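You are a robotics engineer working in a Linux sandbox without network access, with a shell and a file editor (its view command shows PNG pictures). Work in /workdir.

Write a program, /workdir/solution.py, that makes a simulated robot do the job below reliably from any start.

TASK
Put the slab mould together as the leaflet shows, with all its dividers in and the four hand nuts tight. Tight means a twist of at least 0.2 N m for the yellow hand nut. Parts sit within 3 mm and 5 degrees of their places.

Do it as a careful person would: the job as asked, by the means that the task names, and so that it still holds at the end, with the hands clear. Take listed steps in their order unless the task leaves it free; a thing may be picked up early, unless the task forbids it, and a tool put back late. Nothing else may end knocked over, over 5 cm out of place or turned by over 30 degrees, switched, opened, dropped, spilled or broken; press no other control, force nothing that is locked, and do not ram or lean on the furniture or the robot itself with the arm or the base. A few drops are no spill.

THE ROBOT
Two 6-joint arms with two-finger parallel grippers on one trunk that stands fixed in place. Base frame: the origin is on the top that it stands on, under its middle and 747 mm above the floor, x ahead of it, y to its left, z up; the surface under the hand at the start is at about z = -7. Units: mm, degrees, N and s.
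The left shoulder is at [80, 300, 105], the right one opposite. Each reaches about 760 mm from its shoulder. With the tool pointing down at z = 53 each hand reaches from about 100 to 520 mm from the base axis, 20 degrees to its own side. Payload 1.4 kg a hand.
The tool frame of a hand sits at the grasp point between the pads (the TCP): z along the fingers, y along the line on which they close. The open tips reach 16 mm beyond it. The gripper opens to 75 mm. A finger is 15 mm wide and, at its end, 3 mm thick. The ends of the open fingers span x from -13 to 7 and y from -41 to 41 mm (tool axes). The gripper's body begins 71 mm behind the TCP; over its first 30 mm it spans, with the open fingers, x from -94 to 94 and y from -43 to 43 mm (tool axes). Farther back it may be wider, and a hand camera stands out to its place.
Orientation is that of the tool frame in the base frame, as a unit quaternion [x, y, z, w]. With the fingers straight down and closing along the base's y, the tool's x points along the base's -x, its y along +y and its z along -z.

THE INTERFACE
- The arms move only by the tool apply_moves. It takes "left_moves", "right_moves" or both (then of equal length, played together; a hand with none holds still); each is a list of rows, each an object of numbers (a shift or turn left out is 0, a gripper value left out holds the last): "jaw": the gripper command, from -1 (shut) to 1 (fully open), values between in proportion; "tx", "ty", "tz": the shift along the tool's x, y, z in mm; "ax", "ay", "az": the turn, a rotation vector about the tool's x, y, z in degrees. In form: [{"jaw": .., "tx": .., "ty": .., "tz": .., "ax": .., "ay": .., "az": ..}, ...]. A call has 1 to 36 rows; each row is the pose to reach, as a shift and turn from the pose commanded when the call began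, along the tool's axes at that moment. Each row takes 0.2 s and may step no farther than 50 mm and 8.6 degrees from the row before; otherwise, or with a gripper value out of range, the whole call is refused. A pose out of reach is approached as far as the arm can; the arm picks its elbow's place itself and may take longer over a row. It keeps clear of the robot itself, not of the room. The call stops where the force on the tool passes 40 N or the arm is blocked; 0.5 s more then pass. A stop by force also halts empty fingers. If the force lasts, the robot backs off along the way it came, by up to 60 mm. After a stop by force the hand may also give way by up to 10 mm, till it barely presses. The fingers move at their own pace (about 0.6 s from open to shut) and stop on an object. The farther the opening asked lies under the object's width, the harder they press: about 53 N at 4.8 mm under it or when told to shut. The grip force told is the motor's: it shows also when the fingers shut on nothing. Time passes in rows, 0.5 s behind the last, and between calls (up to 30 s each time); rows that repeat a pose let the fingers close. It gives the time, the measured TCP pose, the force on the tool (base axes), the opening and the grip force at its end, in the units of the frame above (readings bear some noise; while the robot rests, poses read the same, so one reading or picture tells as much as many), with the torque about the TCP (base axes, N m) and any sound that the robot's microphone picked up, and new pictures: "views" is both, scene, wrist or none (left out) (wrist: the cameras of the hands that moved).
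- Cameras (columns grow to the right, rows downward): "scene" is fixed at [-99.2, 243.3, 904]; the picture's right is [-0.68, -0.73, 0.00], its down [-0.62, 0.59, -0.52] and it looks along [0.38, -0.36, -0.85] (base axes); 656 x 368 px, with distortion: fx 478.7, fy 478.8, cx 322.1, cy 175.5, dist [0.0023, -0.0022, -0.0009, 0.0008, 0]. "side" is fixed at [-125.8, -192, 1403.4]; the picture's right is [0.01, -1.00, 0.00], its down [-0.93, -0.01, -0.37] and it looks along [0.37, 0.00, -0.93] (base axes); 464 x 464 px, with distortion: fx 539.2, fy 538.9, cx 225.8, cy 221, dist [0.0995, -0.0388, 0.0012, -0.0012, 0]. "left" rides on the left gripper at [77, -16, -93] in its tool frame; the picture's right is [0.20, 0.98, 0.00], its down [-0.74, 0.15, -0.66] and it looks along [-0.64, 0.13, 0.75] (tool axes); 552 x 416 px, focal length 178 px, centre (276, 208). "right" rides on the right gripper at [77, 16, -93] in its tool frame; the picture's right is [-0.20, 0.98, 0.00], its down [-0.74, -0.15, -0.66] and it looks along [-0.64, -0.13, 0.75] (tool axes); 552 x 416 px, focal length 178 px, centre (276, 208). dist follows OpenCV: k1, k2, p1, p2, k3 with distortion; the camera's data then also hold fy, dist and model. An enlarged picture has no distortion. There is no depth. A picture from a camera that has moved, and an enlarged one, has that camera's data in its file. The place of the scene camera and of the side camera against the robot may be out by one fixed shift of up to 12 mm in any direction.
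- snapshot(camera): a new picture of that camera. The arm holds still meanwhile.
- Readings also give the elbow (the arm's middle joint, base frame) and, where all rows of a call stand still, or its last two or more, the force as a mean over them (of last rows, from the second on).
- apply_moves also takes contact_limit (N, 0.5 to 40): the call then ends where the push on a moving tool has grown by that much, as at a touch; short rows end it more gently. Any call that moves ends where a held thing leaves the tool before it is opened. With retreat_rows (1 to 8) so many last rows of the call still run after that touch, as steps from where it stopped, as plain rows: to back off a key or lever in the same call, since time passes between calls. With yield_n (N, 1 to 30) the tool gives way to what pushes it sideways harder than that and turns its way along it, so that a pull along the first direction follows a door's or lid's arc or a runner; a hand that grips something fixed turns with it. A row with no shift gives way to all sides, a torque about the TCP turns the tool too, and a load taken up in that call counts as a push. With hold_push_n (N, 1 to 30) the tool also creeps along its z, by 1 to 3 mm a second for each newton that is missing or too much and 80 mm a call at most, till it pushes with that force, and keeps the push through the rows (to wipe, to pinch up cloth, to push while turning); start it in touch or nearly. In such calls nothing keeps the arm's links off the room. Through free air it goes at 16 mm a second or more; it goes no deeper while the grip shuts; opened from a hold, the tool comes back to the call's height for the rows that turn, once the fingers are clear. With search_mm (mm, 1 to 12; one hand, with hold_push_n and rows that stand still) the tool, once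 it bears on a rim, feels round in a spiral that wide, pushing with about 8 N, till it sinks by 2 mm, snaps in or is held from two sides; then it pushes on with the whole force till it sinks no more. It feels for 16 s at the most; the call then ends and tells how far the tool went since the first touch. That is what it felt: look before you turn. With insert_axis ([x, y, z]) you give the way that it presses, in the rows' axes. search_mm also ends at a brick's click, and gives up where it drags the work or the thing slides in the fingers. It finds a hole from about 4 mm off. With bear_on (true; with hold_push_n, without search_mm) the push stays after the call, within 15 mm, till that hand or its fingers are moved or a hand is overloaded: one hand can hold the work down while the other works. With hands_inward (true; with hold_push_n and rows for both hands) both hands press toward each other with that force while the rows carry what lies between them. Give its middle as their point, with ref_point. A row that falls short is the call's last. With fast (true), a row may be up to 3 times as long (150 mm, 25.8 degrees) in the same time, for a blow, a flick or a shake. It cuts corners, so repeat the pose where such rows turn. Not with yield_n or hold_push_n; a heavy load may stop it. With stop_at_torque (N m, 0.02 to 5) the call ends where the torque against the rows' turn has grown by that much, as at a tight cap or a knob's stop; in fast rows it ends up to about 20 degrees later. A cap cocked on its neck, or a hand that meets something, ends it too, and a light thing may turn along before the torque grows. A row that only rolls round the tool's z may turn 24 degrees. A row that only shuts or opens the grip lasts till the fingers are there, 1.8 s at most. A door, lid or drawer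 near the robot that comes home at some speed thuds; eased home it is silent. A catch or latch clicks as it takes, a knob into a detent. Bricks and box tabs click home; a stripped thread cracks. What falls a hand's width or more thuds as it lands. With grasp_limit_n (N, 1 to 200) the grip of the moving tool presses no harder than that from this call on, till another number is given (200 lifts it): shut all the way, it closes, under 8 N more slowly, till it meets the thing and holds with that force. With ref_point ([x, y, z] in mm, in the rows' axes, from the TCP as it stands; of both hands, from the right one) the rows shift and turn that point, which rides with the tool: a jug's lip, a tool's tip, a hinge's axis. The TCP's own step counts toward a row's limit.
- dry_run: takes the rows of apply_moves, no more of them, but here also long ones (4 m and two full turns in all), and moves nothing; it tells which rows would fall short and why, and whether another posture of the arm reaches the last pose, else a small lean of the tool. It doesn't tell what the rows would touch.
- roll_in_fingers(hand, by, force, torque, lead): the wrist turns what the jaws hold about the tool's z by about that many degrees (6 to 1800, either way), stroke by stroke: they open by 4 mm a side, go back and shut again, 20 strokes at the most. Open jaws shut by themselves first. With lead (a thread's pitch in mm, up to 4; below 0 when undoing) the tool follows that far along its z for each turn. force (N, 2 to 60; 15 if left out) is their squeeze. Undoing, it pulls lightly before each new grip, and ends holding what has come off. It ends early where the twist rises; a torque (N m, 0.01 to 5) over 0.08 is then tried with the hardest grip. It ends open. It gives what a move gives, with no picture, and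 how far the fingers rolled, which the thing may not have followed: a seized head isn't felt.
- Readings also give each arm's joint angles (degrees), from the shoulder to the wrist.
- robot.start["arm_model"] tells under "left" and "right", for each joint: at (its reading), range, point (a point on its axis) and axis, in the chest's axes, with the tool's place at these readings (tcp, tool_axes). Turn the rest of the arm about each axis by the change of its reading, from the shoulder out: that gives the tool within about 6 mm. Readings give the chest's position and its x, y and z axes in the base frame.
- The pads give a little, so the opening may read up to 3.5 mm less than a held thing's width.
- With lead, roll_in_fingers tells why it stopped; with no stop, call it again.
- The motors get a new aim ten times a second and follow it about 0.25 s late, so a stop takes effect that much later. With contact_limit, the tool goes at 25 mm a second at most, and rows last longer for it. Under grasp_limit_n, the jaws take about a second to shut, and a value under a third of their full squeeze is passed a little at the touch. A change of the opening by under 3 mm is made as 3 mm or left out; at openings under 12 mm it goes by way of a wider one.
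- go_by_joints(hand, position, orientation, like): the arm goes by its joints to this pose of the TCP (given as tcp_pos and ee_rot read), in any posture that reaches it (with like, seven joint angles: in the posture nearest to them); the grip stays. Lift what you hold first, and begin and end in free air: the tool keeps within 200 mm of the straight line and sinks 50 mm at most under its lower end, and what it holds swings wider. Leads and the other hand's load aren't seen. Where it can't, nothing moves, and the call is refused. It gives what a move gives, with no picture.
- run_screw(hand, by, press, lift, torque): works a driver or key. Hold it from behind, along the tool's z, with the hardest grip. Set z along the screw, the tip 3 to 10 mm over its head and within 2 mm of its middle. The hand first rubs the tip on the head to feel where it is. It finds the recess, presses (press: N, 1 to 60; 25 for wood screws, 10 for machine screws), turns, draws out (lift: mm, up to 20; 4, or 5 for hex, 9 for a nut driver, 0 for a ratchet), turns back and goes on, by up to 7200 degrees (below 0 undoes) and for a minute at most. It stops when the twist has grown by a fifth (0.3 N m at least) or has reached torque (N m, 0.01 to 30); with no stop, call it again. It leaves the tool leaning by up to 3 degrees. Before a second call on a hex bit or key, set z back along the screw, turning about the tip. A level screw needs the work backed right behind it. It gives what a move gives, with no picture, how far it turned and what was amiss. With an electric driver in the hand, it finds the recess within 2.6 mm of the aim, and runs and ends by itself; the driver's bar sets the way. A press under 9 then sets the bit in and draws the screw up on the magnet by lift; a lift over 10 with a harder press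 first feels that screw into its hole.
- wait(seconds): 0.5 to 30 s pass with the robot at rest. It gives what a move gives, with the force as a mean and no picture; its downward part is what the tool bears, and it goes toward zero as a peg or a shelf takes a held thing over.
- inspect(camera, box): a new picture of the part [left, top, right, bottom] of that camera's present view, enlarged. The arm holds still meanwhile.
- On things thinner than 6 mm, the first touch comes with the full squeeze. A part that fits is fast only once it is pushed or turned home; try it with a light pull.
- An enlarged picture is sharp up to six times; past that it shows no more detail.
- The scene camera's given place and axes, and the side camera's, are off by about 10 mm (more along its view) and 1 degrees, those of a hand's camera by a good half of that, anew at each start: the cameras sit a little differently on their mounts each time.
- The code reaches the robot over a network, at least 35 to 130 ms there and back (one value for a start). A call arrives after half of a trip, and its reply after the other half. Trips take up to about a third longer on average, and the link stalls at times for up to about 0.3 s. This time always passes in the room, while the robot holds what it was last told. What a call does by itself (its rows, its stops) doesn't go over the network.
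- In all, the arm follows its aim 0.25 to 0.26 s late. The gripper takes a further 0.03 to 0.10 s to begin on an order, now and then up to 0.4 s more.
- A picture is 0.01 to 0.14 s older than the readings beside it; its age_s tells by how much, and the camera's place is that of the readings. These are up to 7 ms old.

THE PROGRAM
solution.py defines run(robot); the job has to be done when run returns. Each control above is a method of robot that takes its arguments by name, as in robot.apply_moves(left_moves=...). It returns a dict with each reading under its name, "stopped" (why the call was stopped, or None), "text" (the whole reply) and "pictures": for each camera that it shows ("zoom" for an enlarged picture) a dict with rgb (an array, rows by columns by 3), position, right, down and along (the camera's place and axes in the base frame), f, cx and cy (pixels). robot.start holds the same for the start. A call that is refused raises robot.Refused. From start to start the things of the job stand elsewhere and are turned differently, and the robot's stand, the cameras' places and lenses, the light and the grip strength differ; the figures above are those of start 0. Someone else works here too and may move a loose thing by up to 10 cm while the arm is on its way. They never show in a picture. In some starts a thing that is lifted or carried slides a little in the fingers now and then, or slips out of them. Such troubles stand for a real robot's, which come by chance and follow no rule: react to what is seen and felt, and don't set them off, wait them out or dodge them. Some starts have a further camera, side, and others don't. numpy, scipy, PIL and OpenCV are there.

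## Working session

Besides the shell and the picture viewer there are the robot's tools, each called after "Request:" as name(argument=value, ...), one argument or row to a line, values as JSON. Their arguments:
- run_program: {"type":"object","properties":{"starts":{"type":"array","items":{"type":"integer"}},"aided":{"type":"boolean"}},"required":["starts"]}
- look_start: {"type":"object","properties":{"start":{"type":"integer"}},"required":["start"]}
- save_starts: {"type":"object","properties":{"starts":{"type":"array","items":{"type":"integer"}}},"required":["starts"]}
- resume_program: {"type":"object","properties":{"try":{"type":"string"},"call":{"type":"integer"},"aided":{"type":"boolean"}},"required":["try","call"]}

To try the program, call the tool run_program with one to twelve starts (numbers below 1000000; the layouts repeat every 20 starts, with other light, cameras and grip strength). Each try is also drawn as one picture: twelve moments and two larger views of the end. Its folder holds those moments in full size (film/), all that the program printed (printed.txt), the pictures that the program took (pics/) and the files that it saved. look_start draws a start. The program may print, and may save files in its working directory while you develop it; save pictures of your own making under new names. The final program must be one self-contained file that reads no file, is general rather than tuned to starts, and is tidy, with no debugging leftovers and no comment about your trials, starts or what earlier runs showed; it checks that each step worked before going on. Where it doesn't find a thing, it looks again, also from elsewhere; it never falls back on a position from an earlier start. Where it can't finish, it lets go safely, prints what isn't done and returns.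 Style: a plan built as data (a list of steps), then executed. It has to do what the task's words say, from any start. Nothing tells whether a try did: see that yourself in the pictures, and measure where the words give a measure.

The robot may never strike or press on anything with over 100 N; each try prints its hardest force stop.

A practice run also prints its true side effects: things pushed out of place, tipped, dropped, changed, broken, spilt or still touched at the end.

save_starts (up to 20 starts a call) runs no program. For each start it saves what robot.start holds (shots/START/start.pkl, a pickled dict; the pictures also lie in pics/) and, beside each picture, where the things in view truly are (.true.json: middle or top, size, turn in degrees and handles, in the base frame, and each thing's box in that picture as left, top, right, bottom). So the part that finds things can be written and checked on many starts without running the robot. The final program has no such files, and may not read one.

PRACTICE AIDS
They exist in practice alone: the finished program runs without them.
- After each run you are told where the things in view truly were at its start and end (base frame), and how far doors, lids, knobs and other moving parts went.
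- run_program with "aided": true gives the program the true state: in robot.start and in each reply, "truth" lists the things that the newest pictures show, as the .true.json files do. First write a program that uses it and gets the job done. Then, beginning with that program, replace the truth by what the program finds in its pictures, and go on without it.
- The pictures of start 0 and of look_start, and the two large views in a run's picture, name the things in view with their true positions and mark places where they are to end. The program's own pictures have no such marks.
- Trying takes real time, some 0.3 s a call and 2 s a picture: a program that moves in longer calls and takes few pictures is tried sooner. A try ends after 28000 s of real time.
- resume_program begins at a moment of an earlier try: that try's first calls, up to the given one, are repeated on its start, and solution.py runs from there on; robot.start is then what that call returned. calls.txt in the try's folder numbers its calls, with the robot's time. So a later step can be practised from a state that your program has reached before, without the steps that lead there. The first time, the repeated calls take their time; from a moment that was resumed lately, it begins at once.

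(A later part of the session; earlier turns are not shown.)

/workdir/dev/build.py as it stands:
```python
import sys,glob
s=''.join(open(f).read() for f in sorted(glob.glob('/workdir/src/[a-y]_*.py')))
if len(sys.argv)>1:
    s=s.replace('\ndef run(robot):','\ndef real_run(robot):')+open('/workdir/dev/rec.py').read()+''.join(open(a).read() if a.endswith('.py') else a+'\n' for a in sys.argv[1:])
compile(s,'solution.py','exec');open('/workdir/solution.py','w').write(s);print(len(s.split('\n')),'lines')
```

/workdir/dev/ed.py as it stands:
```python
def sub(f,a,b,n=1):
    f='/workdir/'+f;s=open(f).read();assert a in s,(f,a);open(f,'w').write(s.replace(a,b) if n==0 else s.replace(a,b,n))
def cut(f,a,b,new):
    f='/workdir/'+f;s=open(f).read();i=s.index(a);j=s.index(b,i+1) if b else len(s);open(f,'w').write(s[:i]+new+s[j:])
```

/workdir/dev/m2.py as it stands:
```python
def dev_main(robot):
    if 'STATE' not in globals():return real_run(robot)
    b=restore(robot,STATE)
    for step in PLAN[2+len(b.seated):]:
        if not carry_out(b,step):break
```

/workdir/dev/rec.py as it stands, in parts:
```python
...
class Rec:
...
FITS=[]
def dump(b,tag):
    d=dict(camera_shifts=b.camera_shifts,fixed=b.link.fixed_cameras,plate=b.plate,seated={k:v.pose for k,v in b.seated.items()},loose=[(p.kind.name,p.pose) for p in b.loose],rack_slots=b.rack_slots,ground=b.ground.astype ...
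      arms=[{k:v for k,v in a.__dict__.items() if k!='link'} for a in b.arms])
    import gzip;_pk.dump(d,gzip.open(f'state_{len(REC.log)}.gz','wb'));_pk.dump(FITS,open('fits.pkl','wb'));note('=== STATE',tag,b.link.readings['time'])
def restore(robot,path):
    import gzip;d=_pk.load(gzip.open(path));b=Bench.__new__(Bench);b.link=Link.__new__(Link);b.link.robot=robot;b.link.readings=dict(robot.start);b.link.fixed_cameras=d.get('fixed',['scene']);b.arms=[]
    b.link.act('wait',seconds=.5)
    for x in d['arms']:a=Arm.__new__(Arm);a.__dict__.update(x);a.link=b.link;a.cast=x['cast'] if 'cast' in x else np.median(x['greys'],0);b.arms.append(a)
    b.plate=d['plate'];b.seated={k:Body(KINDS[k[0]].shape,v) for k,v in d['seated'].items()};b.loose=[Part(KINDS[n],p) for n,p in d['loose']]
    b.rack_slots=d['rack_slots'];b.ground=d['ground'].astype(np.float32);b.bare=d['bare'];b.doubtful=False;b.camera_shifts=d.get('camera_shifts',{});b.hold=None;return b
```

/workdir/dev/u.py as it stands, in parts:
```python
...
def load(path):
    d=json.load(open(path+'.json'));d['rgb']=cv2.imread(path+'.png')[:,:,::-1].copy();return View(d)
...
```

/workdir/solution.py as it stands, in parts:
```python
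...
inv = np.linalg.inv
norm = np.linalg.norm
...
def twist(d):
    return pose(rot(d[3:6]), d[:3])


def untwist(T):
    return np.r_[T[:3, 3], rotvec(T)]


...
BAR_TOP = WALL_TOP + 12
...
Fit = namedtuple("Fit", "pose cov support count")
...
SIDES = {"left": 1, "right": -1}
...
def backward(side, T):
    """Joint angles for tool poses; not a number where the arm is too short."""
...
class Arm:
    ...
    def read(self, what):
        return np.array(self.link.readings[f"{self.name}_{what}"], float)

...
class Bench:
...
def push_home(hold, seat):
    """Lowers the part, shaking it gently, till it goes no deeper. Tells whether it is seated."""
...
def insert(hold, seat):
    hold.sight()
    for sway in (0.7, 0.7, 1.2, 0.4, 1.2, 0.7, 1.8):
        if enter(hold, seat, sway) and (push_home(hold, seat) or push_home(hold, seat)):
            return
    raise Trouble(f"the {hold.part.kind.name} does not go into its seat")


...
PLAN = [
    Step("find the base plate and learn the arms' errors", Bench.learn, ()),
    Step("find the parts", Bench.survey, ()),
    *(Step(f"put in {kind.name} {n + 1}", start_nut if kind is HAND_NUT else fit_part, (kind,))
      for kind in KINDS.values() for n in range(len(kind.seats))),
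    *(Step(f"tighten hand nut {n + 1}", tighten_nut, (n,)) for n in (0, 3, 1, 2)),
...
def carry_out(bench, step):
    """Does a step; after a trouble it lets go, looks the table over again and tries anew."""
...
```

Request:
run_program(
  starts=[41,43,47,49,50,51,53,59],
)

```text
start 41: the program ran to its end; ended at 98 s after 78 calls; force stops 0; side effects: none; picture: runs/017_start41/film.png
truly, at the start (base frame, mm): long mould wall middle [305.0, -269.0, 29.0], turned 0.0 degrees; short mould wall middle [467.0, 105.0, 21.0], turned 90.0 degrees; long mould wall middle [305.0, -227.0, 29.0], turned 0.0 degrees; short mould wall middle [306.0, -143.0, 29.0], turned 0.0 degrees; long divider middle [352.0, 454.0, 25.0], turned 13.0 degrees; long divider middle [360.0, 423.0, 25.0], turned 13.0 degrees; short divider middle [367.0, 392.0, 25.0], turned 13.0 degrees; short divider middle [374.0, 360.0, 25.0], turned 13.0 degrees; short divider middle [381.0, 329.0, 25.0], turned 13.0 degrees; short divider middle [388.0, 298.0, 25.0], turned 13.0 degrees; clamp bar middle [295.0, -342.0, 3.0], turned -4.0 degrees; clamp bar middle [379.0, -419.0, 3.0], turned -174.0 degrees; yellow hand nut middle [581.0, 492.0, 4.0], turned 19.0 degrees; yellow hand nut middle [554.0, 403.0, 4.0], turned -152.0 degrees; yellow hand nut middle [393.0, 604.0, 4.0], turned 134.0 degrees; yellow hand nut middle [354.0, 556.0, 4.0], turned -3.0 degrees
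truly, at the end (base frame, mm): long mould wall middle [305.0, -269.0, 29.0], turned 0.0 degrees; short mould wall middle [467.0, 105.0, 21.0], turned 90.0 degrees; long mould wall middle [305.0, -227.0, 29.0], turned 0.0 degrees; short mould wall middle [306.0, -143.0, 29.0], turned 0.0 degrees; long divider middle [352.0, 454.0, 25.0], turned 13.0 degrees; long divider middle [360.0, 423.0, 25.0], turned 13.0 degrees; short divider middle [367.0, 392.0, 25.0], turned 13.0 degrees; short divider middle [374.0, 360.0, 25.0], turned 13.0 degrees; short divider middle [381.0, 329.0, 25.0], turned 13.0 degrees; short divider middle [388.0, 298.0, 25.0], turned 13.0 degrees; clamp bar middle [295.0, -342.0, 3.0], turned -4.0 degrees; clamp bar middle [379.0, -419.0, 3.0], turned -174.0 degrees; yellow hand nut middle [581.0, 492.0, 4.0], turned 19.0 degrees; yellow hand nut middle [554.0, 403.0, 4.0], turned -152.0 degrees; yellow hand nut middle [393.0, 604.0, 4.0], turned 134.0 degrees; yellow hand nut middle [354.0, 556.0, 4.0], turned -3.0 degrees
,ground=b.ground.astype(np.float16),bare=b.bare,
                                                                                                                                                                                                             ^^^^^^^^^^^^^^^
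AttributeError: 'NoneType' object has no attribute 'astype'

real s 85 cpu 7 calls 78

start 43: the program ran to its end; ended at 109 s after 78 calls; force stops 0; side effects: none; picture: runs/017_start43/film.png
truly, at the start (base frame, mm): long mould wall middle [338.0, -291.0, 26.0], turned 2.0 degrees; short mould wall middle [457.0, -342.0, 18.0], turned 173.0 degrees; long mould wall middle [336.0, -249.0, 26.0], turned 2.0 degrees; short mould wall middle [333.0, -165.0, 26.0], turned 2.0 degrees; long divider middle [311.0, 451.0, 22.0], turned 5.0 degrees; long divider middle [313.0, 420.0, 22.0], turned 5.0 degrees; short divider middle [316.0, 388.0, 22.0], turned 5.0 degrees; short divider middle [319.0, 356.0, 22.0], turned 5.0 degrees; short divider middle [322.0, 324.0, 22.0], turned 5.0 degrees; short divider middle [324.0, 292.0, 22.0], turned 5.0 degrees; clamp bar middle [390.0, -503.0, 0.0], turned 165.0 degrees; clamp bar middle [367.0, -401.0, 0.0], turned -1.0 degrees; yellow hand nut middle [401.0, 519.0, 1.0], turned -130.0 degrees; yellow hand nut middle [158.0, 514.0, 1.0], turned -147.0 degrees; yellow hand nut middle [611.0, 316.0, 1.0], turned 92.0 degrees; yellow hand nut middle [465.0, 517.0, 1.0], turned 111.0 degrees
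truly, at the end (base frame, mm): long mould wall middle [338.0, -291.0, 26.0], turned 2.0 degrees; short mould wall middle [457.0, -342.0, 18.0], turned 173.0 degrees; long mould wall middle [336.0, -249.0, 26.0], turned 2.0 degrees; short mould wall middle [333.0, -165.0, 26.0], turned 2.0 degrees; long divider middle [311.0, 451.0, 22.0], turned 5.0 degrees; long divider middle [313.0, 420.0, 22.0], turned 5.0 degrees; short divider middle [316.0, 388.0, 22.0], turned 5.0 degrees; short divider middle [319.0, 356.0, 22.0], turned 5.0 degrees; short divider middle [322.0, 324.0, 22.0], turned 5.0 degrees; short divider middle [324.0, 292.0, 22.0], turned 5.0 degrees; clamp bar middle [390.0, -503.0, 0.0], turned 165.0 degrees; clamp bar middle [367.0, -401.0, 0.0], turned -1.0 degrees; yellow hand nut middle [401.0, 519.0, 1.0], turned -130.0 degrees; yellow hand nut middle [158.0, 514.0, 1.0], turned -147.0 degrees; yellow hand nut middle [611.0, 316.0, 1.0], turned 92.0 degrees; yellow hand nut middle [465.0, 517.0, 1.0], turned 111.0 degrees
,ground=b.ground.astype(np.float16),bare=b.bare,
                                                                                                                                                                                                             ^^^^^^^^^^^^^^^
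AttributeError: 'NoneType' object has no attribute 'astype'

real s 91 cpu 7 calls 78

start 47: the program ran to its end; ended at 98 s after 78 calls; force stops 0; side effects: none; picture: runs/017_start47/film.png
truly, at the start (base frame, mm): long mould wall middle [370.0, -309.0, 30.0], turned 6.0 degrees; short mould wall middle [361.0, -226.0, 30.0], turned 6.0 degrees; long mould wall middle [248.0, -521.0, 22.0], turned 151.0 degrees; short mould wall middle [356.0, -184.0, 30.0], turned 6.0 degrees; long divider middle [346.0, 396.0, 26.0], turned -4.0 degrees; long divider middle [344.0, 364.0, 26.0], turned -4.0 degrees; short divider middle [342.0, 333.0, 26.0], turned -4.0 degrees; short divider middle [340.0, 301.0, 26.0], turned -4.0 degrees; short divider middle [338.0, 269.0, 26.0], turned -4.0 degrees; short divider middle [336.0, 237.0, 26.0], turned -4.0 degrees; clamp bar middle [311.0, -374.0, 4.0], turned -3.0 degrees; clamp bar middle [322.0, -417.0, 4.0], turned -2.0 degrees; yellow hand nut middle [460.0, 282.0, 5.0], turned -54.0 degrees; yellow hand nut middle [187.0, 340.0, 5.0], turned 103.0 degrees; yellow hand nut middle [271.0, 471.0, 5.0], turned 139.0 degrees; yellow hand nut middle [378.0, 451.0, 5.0], turned -139.0 degrees
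truly, at the end (base frame, mm): long mould wall middle [370.0, -309.0, 30.0], turned 6.0 degrees; short mould wall middle [361.0, -226.0, 30.0], turned 6.0 degrees; long mould wall middle [248.0, -521.0, 22.0], turned 151.0 degrees; short mould wall middle [356.0, -184.0, 30.0], turned 6.0 degrees; long divider middle [346.0, 396.0, 26.0], turned -4.0 degrees; long divider middle [344.0, 364.0, 26.0], turned -4.0 degrees; short divider middle [342.0, 333.0, 26.0], turned -4.0 degrees; short divider middle [340.0, 301.0, 26.0], turned -4.0 degrees; short divider middle [338.0, 269.0, 26.0], turned -4.0 degrees; short divider middle [336.0, 237.0, 26.0], turned -4.0 degrees; clamp bar middle [311.0, -374.0, 4.0], turned -3.0 degrees; clamp bar middle [322.0, -417.0, 4.0], turned -2.0 degrees; yellow hand nut middle [460.0, 282.0, 5.0], turned -54.0 degrees; yellow hand nut middle [187.0, 340.0, 5.0], turned 103.0 degrees; yellow hand nut middle [271.0, 471.0, 5.0], turned 139.0 degrees; yellow hand nut middle [378.0, 451.0, 5.0], turned -139.0 degrees
,ground=b.ground.astype(np.float16),bare=b.bare,
                                                                                                                                                                                                             ^^^^^^^^^^^^^^^
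AttributeError: 'NoneType' object has no attribute 'astype'

real s 85 cpu 7 calls 78

start 49: the program ran to its end; ended at 110 s after 78 calls; force stops 0; side effects: none; picture: runs/017_start49/film.png
truly, at the start (base frame, mm): long mould wall middle [360.0, -287.0, 31.0], turned 1.0 degrees; short mould wall middle [358.0, -203.0, 31.0], turned 1.0 degrees; long mould wall middle [359.0, -245.0, 31.0], turned 1.0 degrees; short mould wall middle [358.0, -161.0, 31.0], turned 1.0 degrees; long divider middle [386.0, 433.0, 27.0], turned 5.0 degrees; long divider middle [388.0, 401.0, 27.0], turned 5.0 degrees; short divider middle [391.0, 369.0, 27.0], turned 5.0 degrees; short divider middle [394.0, 337.0, 27.0], turned 5.0 degrees; short divider middle [396.0, 305.0, 27.0], turned 5.0 degrees; short divider middle [399.0, 273.0, 27.0], turned 5.0 degrees; clamp bar middle [505.0, -379.0, 5.0], turned -179.0 degrees; clamp bar middle [268.0, -484.0, 5.0], turned -169.0 degrees; yellow hand nut middle [504.0, 513.0, 6.0], turned 121.0 degrees; yellow hand nut middle [312.0, 561.0, 6.0], turned -155.0 degrees; yellow hand nut middle [541.0, 384.0, 6.0], turned -35.0 degrees; yellow hand nut middle [299.0, 503.0, 6.0], turned -57.0 degrees
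truly, at the end (base frame, mm): long mould wall middle [360.0, -287.0, 31.0], turned 1.0 degrees; short mould wall middle [358.0, -203.0, 31.0], turned 1.0 degrees; long mould wall middle [359.0, -245.0, 31.0], turned 1.0 degrees; short mould wall middle [358.0, -161.0, 31.0], turned 1.0 degrees; long divider middle [386.0, 433.0, 27.0], turned 5.0 degrees; long divider middle [388.0, 401.0, 27.0], turned 5.0 degrees; short divider middle [391.0, 369.0, 27.0], turned 5.0 degrees; short divider middle [394.0, 337.0, 27.0], turned 5.0 degrees; short divider middle [396.0, 305.0, 27.0], turned 5.0 degrees; short divider middle [399.0, 273.0, 27.0], turned 5.0 degrees; clamp bar middle [505.0, -379.0, 5.0], turned -179.0 degrees; clamp bar middle [268.0, -484.0, 5.0], turned -169.0 degrees; yellow hand nut middle [504.0, 513.0, 6.0], turned 121.0 degrees; yellow hand nut middle [312.0, 561.0, 6.0], turned -155.0 degrees; yellow hand nut middle [541.0, 384.0, 6.0], turned -35.0 degrees; yellow hand nut middle [299.0, 503.0, 6.0], turned -57.0 degrees
,ground=b.ground.astype(np.float16),bare=b.bare,
                                                                                                                                                                                                             ^^^^^^^^^^^^^^^
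AttributeError: 'NoneType' object has no attribute 'astype'

real s 93 cpu 7 calls 78

start 50: the program ran to its end; ended at 104 s after 78 calls; force stops 0; side effects: none; picture: runs/017_start50/film.png
truly, at the start (base frame, mm): long mould wall middle [317.0, -405.0, 31.0], turned 3.0 degrees; short mould wall middle [313.0, -321.0, 31.0], turned 3.0 degrees; long mould wall middle [315.0, -363.0, 31.0], turned 3.0 degrees; short mould wall middle [311.0, -279.0, 31.0], turned 3.0 degrees; long divider middle [370.0, 336.0, 27.0], turned -2.0 degrees; long divider middle [369.0, 304.0, 27.0], turned -2.0 degrees; short divider middle [368.0, 272.0, 27.0], turned -2.0 degrees; short divider middle [367.0, 240.0, 27.0], turned -2.0 degrees; short divider middle [366.0, 208.0, 27.0], turned -2.0 degrees; short divider middle [365.0, 176.0, 27.0], turned -2.0 degrees; clamp bar middle [307.0, -547.0, 5.0], turned 178.0 degrees; clamp bar middle [433.0, -463.0, 5.0], turned 2.0 degrees; yellow hand nut middle [553.0, 490.0, 5.0], turned -107.0 degrees; yellow hand nut middle [292.0, 513.0, 5.0], turned -97.0 degrees; yellow hand nut middle [374.0, 474.0, 5.0], turned -52.0 degrees; yellow hand nut middle [311.0, 416.0, 5.0], turned 106.0 degrees
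truly, at the end (base frame, mm): long mould wall middle [317.0, -405.0, 31.0], turned 3.0 degrees; short mould wall middle [313.0, -321.0, 31.0], turned 3.0 degrees; long mould wall middle [315.0, -363.0, 31.0], turned 3.0 degrees; short mould wall middle [311.0, -279.0, 31.0], turned 3.0 degrees; long divider middle [370.0, 336.0, 27.0], turned -2.0 degrees; long divider middle [369.0, 304.0, 27.0], turned -2.0 degrees; short divider middle [368.0, 272.0, 27.0], turned -2.0 degrees; short divider middle [367.0, 240.0, 27.0], turned -2.0 degrees; short divider middle [366.0, 208.0, 27.0], turned -2.0 degrees; short divider middle [365.0, 176.0, 27.0], turned -2.0 degrees; clamp bar middle [307.0, -547.0, 5.0], turned 178.0 degrees; clamp bar middle [433.0, -463.0, 5.0], turned 2.0 degrees; yellow hand nut middle [553.0, 490.0, 5.0], turned -107.0 degrees; yellow hand nut middle [292.0, 513.0, 5.0], turned -97.0 degrees; yellow hand nut middle [374.0, 474.0, 5.0], turned -52.0 degrees; yellow hand nut middle [311.0, 416.0, 5.0], turned 106.0 degrees
,ground=b.ground.astype(np.float16),bare=b.bare,
                                                                                                                                                                                                             ^^^^^^^^^^^^^^^
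AttributeError: 'NoneType' object has no attribute 'astype'

real s 88 cpu 7 calls 78

start 51: the program ran to its end; ended at 107 s after 84 calls; force stops 0; side effects: none; picture: runs/017_start51/film.png
truly, at the start (base frame, mm): long mould wall middle [317.0, -258.0, 26.0], turned -4.0 degrees; short mould wall middle [323.0, -175.0, 26.0], turned -4.0 degrees; long mould wall middle [320.0, -217.0, 26.0], turned -4.0 degrees; short mould wall middle [326.0, -133.0, 26.0], turned -4.0 degrees; long divider middle [353.0, 446.0, 22.0], turned 3.0 degrees; long divider middle [355.0, 414.0, 22.0], turned 3.0 degrees; short divider middle [357.0, 382.0, 22.0], turned 3.0 degrees; short divider middle [359.0, 350.0, 22.0], turned 3.0 degrees; short divider middle [360.0, 318.0, 22.0], turned 3.0 degrees; short divider middle [362.0, 286.0, 22.0], turned 3.0 degrees; clamp bar middle [346.0, -322.0, 0.0], turned 1.0 degrees; clamp bar middle [212.0, -434.0, 0.0], turned 174.0 degrees; yellow hand nut middle [408.0, 512.0, 1.0], turned -121.0 degrees; yellow hand nut middle [224.0, 308.0, 1.0], turned 23.0 degrees; yellow hand nut middle [546.0, 569.0, 1.0], turned 131.0 degrees; yellow hand nut middle [267.0, 527.0, 1.0], turned 170.0 degrees
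truly, at the end (base frame, mm): long mould wall middle [317.0, -258.0, 26.0], turned -4.0 degrees; short mould wall middle [323.0, -175.0, 26.0], turned -4.0 degrees; long mould wall middle [320.0, -217.0, 26.0], turned -4.0 degrees; short mould wall middle [326.0, -133.0, 26.0], turned -4.0 degrees; long divider middle [353.0, 446.0, 22.0], turned 3.0 degrees; long divider middle [355.0, 414.0, 22.0], turned 3.0 degrees; short divider middle [357.0, 382.0, 22.0], turned 3.0 degrees; short divider middle [359.0, 350.0, 22.0], turned 3.0 degrees; short divider middle [360.0, 318.0, 22.0], turned 3.0 degrees; short divider middle [362.0, 286.0, 22.0], turned 3.0 degrees; clamp bar middle [346.0, -322.0, 0.0], turned 1.0 degrees; clamp bar middle [212.0, -434.0, 0.0], turned 174.0 degrees; yellow hand nut middle [408.0, 512.0, 1.0], turned -121.0 degrees; yellow hand nut middle [224.0, 308.0, 1.0], turned 23.0 degrees; yellow hand nut middle [546.0, 569.0, 1.0], turned 131.0 degrees; yellow hand nut middle [267.0, 527.0, 1.0], turned 170.0 degrees
,ground=b.ground.astype(np.float16),bare=b.bare,
                                                                                                                                                                                                             ^^^^^^^^^^^^^^^
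AttributeError: 'NoneType' object has no attribute 'astype'

real s 94 cpu 8 calls 84

start 53: the program ran to its end; ended at 112 s after 78 calls; force stops 0; side effects: none; picture: runs/017_start53/film.png
truly, at the start (base frame, mm): long mould wall middle [316.0, -427.0, 30.0], turned 3.0 degrees; short mould wall middle [311.0, -343.0, 30.0], turned 3.0 degrees; long mould wall middle [314.0, -385.0, 30.0], turned 3.0 degrees; short mould wall middle [309.0, -301.0, 30.0], turned 3.0 degrees; long divider middle [351.0, 279.0, 26.0], turned -3.0 degrees; long divider middle [349.0, 247.0, 26.0], turned -3.0 degrees; short divider middle [347.0, 215.0, 26.0], turned -3.0 degrees; short divider middle [346.0, 183.0, 26.0], turned -3.0 degrees; short divider middle [344.0, 151.0, 26.0], turned -3.0 degrees; short divider middle [343.0, 119.0, 26.0], turned -3.0 degrees; clamp bar middle [334.0, -535.0, 4.0], turned -1.0 degrees; clamp bar middle [351.0, -607.0, 4.0], turned -10.0 degrees; yellow hand nut middle [545.0, 302.0, 4.0], turned -26.0 degrees; yellow hand nut middle [492.0, 317.0, 4.0], turned 6.0 degrees; yellow hand nut middle [574.0, 158.0, 4.0], turned 89.0 degrees; yellow hand nut middle [153.0, 123.0, 4.0], turned 66.0 degrees
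truly, at the end (base frame, mm): long mould wall middle [316.0, -427.0, 30.0], turned 3.0 degrees; short mould wall middle [311.0, -343.0, 30.0], turned 3.0 degrees; long mould wall middle [314.0, -385.0, 30.0], turned 3.0 degrees; short mould wall middle [309.0, -301.0, 30.0], turned 3.0 degrees; long divider middle [351.0, 279.0, 26.0], turned -3.0 degrees; long divider middle [349.0, 247.0, 26.0], turned -3.0 degrees; short divider middle [347.0, 215.0, 26.0], turned -3.0 degrees; short divider middle [346.0, 183.0, 26.0], turned -3.0 degrees; short divider middle [344.0, 151.0, 26.0], turned -3.0 degrees; short divider middle [343.0, 119.0, 26.0], turned -3.0 degrees; clamp bar middle [334.0, -535.0, 4.0], turned -1.0 degrees; clamp bar middle [351.0, -607.0, 4.0], turned -10.0 degrees; yellow hand nut middle [545.0, 302.0, 4.0], turned -26.0 degrees; yellow hand nut middle [492.0, 317.0, 4.0], turned 6.0 degrees; yellow hand nut middle [574.0, 158.0, 4.0], turned 89.0 degrees; yellow hand nut middle [153.0, 123.0, 4.0], turned 66.0 degrees
,ground=b.ground.astype(np.float16),bare=b.bare,
                                                                                                                                                                                                             ^^^^^^^^^^^^^^^
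AttributeError: 'NoneType' object has no attribute 'astype'

real s 94 cpu 7 calls 78

start 59: the program ran to its end; ended at 111 s after 78 calls; force stops 0; side effects: none; picture: runs/017_start59/film.png
truly, at the start (base frame, mm): long mould wall middle [295.0, -318.0, 26.0], turned -6.0 degrees; short mould wall middle [483.0, -31.0, 18.0], turned -75.0 degrees; long mould wall middle [299.0, -276.0, 26.0], turned -6.0 degrees; short mould wall middle [309.0, -192.0, 26.0], turned -6.0 degrees; long divider middle [386.0, 412.0, 22.0], turned -9.0 degrees; long divider middle [381.0, 381.0, 22.0], turned -9.0 degrees; short divider middle [376.0, 349.0, 22.0], turned -9.0 degrees; short divider middle [370.0, 318.0, 22.0], turned -9.0 degrees; short divider middle [365.0, 286.0, 22.0], turned -9.0 degrees; short divider middle [360.0, 255.0, 22.0], turned -9.0 degrees; clamp bar middle [328.0, -375.0, 0.0], turned -1.0 degrees; clamp bar middle [397.0, -514.0, 0.0], turned 166.0 degrees; yellow hand nut middle [561.0, 357.0, 1.0], turned 46.0 degrees; yellow hand nut middle [190.0, 189.0, 1.0], turned 173.0 degrees; yellow hand nut middle [341.0, 499.0, 1.0], turned -74.0 degrees; yellow hand nut middle [508.0, 270.0, 1.0], turned -92.0 degrees
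truly, at the end (base frame, mm): long mould wall middle [295.0, -318.0, 26.0], turned -6.0 degrees; short mould wall middle [483.0, -31.0, 18.0], turned -75.0 degrees; long mould wall middle [299.0, -276.0, 26.0], turned -6.0 degrees; short mould wall middle [309.0, -192.0, 26.0], turned -6.0 degrees; long divider middle [386.0, 412.0, 22.0], turned -9.0 degrees; long divider middle [381.0, 381.0, 22.0], turned -9.0 degrees; short divider middle [376.0, 349.0, 22.0], turned -9.0 degrees; short divider middle [370.0, 318.0, 22.0], turned -9.0 degrees; short divider middle [365.0, 286.0, 22.0], turned -9.0 degrees; short divider middle [360.0, 255.0, 22.0], turned -9.0 degrees; clamp bar middle [328.0, -375.0, 0.0], turned -1.0 degrees; clamp bar middle [397.0, -514.0, 0.0], turned 166.0 degrees; yellow hand nut middle [561.0, 357.0, 1.0], turned 46.0 degrees; yellow hand nut middle [190.0, 189.0, 1.0], turned 173.0 degrees; yellow hand nut middle [341.0, 499.0, 1.0], turned -74.0 degrees; yellow hand nut middle [508.0, 270.0, 1.0], turned -92.0 degrees
,ground=b.ground.astype(np.float16),bare=b.bare,
                                                                                                                                                                                                             ^^^^^^^^^^^^^^^
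AttributeError: 'NoneType' object has no attribute 'astype'

real s 94 cpu 8 calls 78
```

```bash
cd /workdir && python3 - <<'EOF'
exec(open('/workdir/dev/ed.py').read())
sub('dev/rec.py',"def dump(b,tag):\n","def dump(b,tag):\n    if b.ground is None:return\n")
EOF
python3 dev/build.py dev/m2.py; python3 -m pyflakes solution.py 2>&1 | head; rm -rf runs/017_*/pics; df -h . | tail -1
cat > dev/fake.py <<'EOF'
# dry run of the logic with an ideal fake robot and fake vision: fake.py STATE
import sys,os;os.makedirs('/workdir/tmp/f',exist_ok=True);STATE=os.path.abspath(sys.argv[1]);os.chdir('/workdir/tmp/f')
exec(compile(open('/workdir/solution.py').read(),'/workdir/solution.py','exec'))
import gzip;D=_pk.load(gzip.open(STATE))
class Fake:
    class Refused(Exception):pass
    def __init__(s):s.T={a['name']:a['aim'] for a in D['arms']};s.w=dict(left=30,right=30);s.n=0;s.t=0;s.start=s.r()
    def r(s,stop=None):
        o=dict(stopped=stop,text='',time=s.t)
        for n,T in s.T.items():o.update({n+'_tcp_pos':T[:3,3],n+'_ee_rot':Rotation.from_matrix(T[:3,:3]).as_quat(),n+'_joint angles':np.insert(backward(SIDES[n],T),2,0),n+'_grip_width':s.w[n],n+'_wrist_force':np.zeros(3),n+'_moment':[0,0,.5]})
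        return o
    def wait(s,**k):return s.r()
    def apply_moves(s,**k):
        for n in SIDES:
            P=np.eye(4);rows=k.get(n+'_moves',[]);f=3 if k.get('fast') else 1
            for r in rows:
                Q=twist([r[a] for a in ('tx','ty','tz','ax','ay','az')]);d=untwist(inv(P)@Q);assert norm(d[:3])<50*f and norm(d[3:])<8.6*f,d;P=Q
                s.w[n]=(r['jaw']+1)*37.5 or (2*B.hold.part.shape.high[1] if B.hold else 25);s.t+=.2
            s.T[n]=s.T[n]@P
        if 'stop_at_torque' in k:s.n+=1
        return s.r('torque' if 'stop_at_torque' in k and s.n%5==0 else None)
def sight(bench,arm,shape,guess,doubt):
    T=guess(bench.plate).copy()
    if doubt[5,5]>100:T[2,3]=max(BAR_TOP,T[2,3]-2)
    return bench.plate,Fit(T,doubt,1.,99)
def see_part(b,a,p):return p.pose
Bench.survey=lambda *a,**k:None
REC=Rec(Fake());B=restore(REC,STATE)
for step in PLAN[2+len(B.seated):]:
    if not carry_out(B,step):break
print('end',step.words,round(REC.robot.t))
EOF
time python3 dev/fake.py runs/014_start0/state_140.gz
```

```text
2083 lines
python3.13: No module named pyflakes
/dev/vda        252G  3.1G   79G   4% /
put in long wall 1: the long wall does not go into its seat
put in long wall 1: the long wall does not go into its seat
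put in long wall 1: the long wall does not go into its seat
put in long wall 1: the long wall does not go into its seat
put in long wall 1: the long wall does not go into its seat
end put in long wall 1 1147
real	0m3.647s
user	0m3.481s
sys	0m0.162s
```

```bash
cd /workdir && python3 - <<'EOF'
exec(open('/workdir/dev/ed.py').read())
sub('dev/fake.py',"def see_part","_ph=push_home\ndef push_home(*a):_ph(*a);return True\ndef see_part")
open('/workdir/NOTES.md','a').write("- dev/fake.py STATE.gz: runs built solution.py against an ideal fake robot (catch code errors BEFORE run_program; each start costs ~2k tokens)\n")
EOF
time python3 dev/fake.py runs/014_start0/state_140.gz; grep hop tmp/f/notes.txt | tail -14 | cut -c1-120
```

```text
end take the hands away 781
175 hop clamp bar right [  0.     0.    18.42  10.99  -0.   179.66] 1 [ 365.99 -173.51   60.  ]
190 hop clamp bar right [  0.     0.    18.42  10.99  -0.   179.66] 0 [ 193.12 -166.73   60.  ]
204 hop hand nut right [ 0.    0.   18.42  3.67 -6.35 59.92] 3 [ 360.54 -312.4    72.  ]
218 hop hand nut left [  0.     0.    19.15  -7.85 -13.6  -59.64] 0 [198.57 -27.83  72.  ]
233 hop hand nut right [  0.     0.    19.15   7.85 -13.6   59.64] 2 [ 187.68 -305.62   72.  ]
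248 hop hand nut left [  0.     0.    19.   -22.47 -38.93 -57.05] 1 [371.44 -34.61  72.  ]
263 hop tighten nut left [ 0.    0.   18.42  0.   -7.    0.  ] 180.0
297 hop tighten nut right [ 0.    0.   18.42  0.   -7.    0.  ] 180.0
332 hop tighten nut right [  0.     0.    19.61   0.   -30.     0.  ] 120.0
366 hop tighten nut right [  0.    0.   17.5   0.   -0.  180. ] 180.0
400 hop tighten nut right [  0.    0.   17.5   0.   -0.  180. ] 180.0
409 hop tighten nut right [ 0.    0.   18.42  0.   -7.    0.  ] 180.0
418 hop tighten nut left [ 0.    0.   18.42  0.   -7.    0.  ] 180.0
428 hop tighten nut right [  0.     0.    19.61   0.   -30.     0.  ] 120.0
real	0m12.610s
user	0m11.958s
sys	0m0.426s
```

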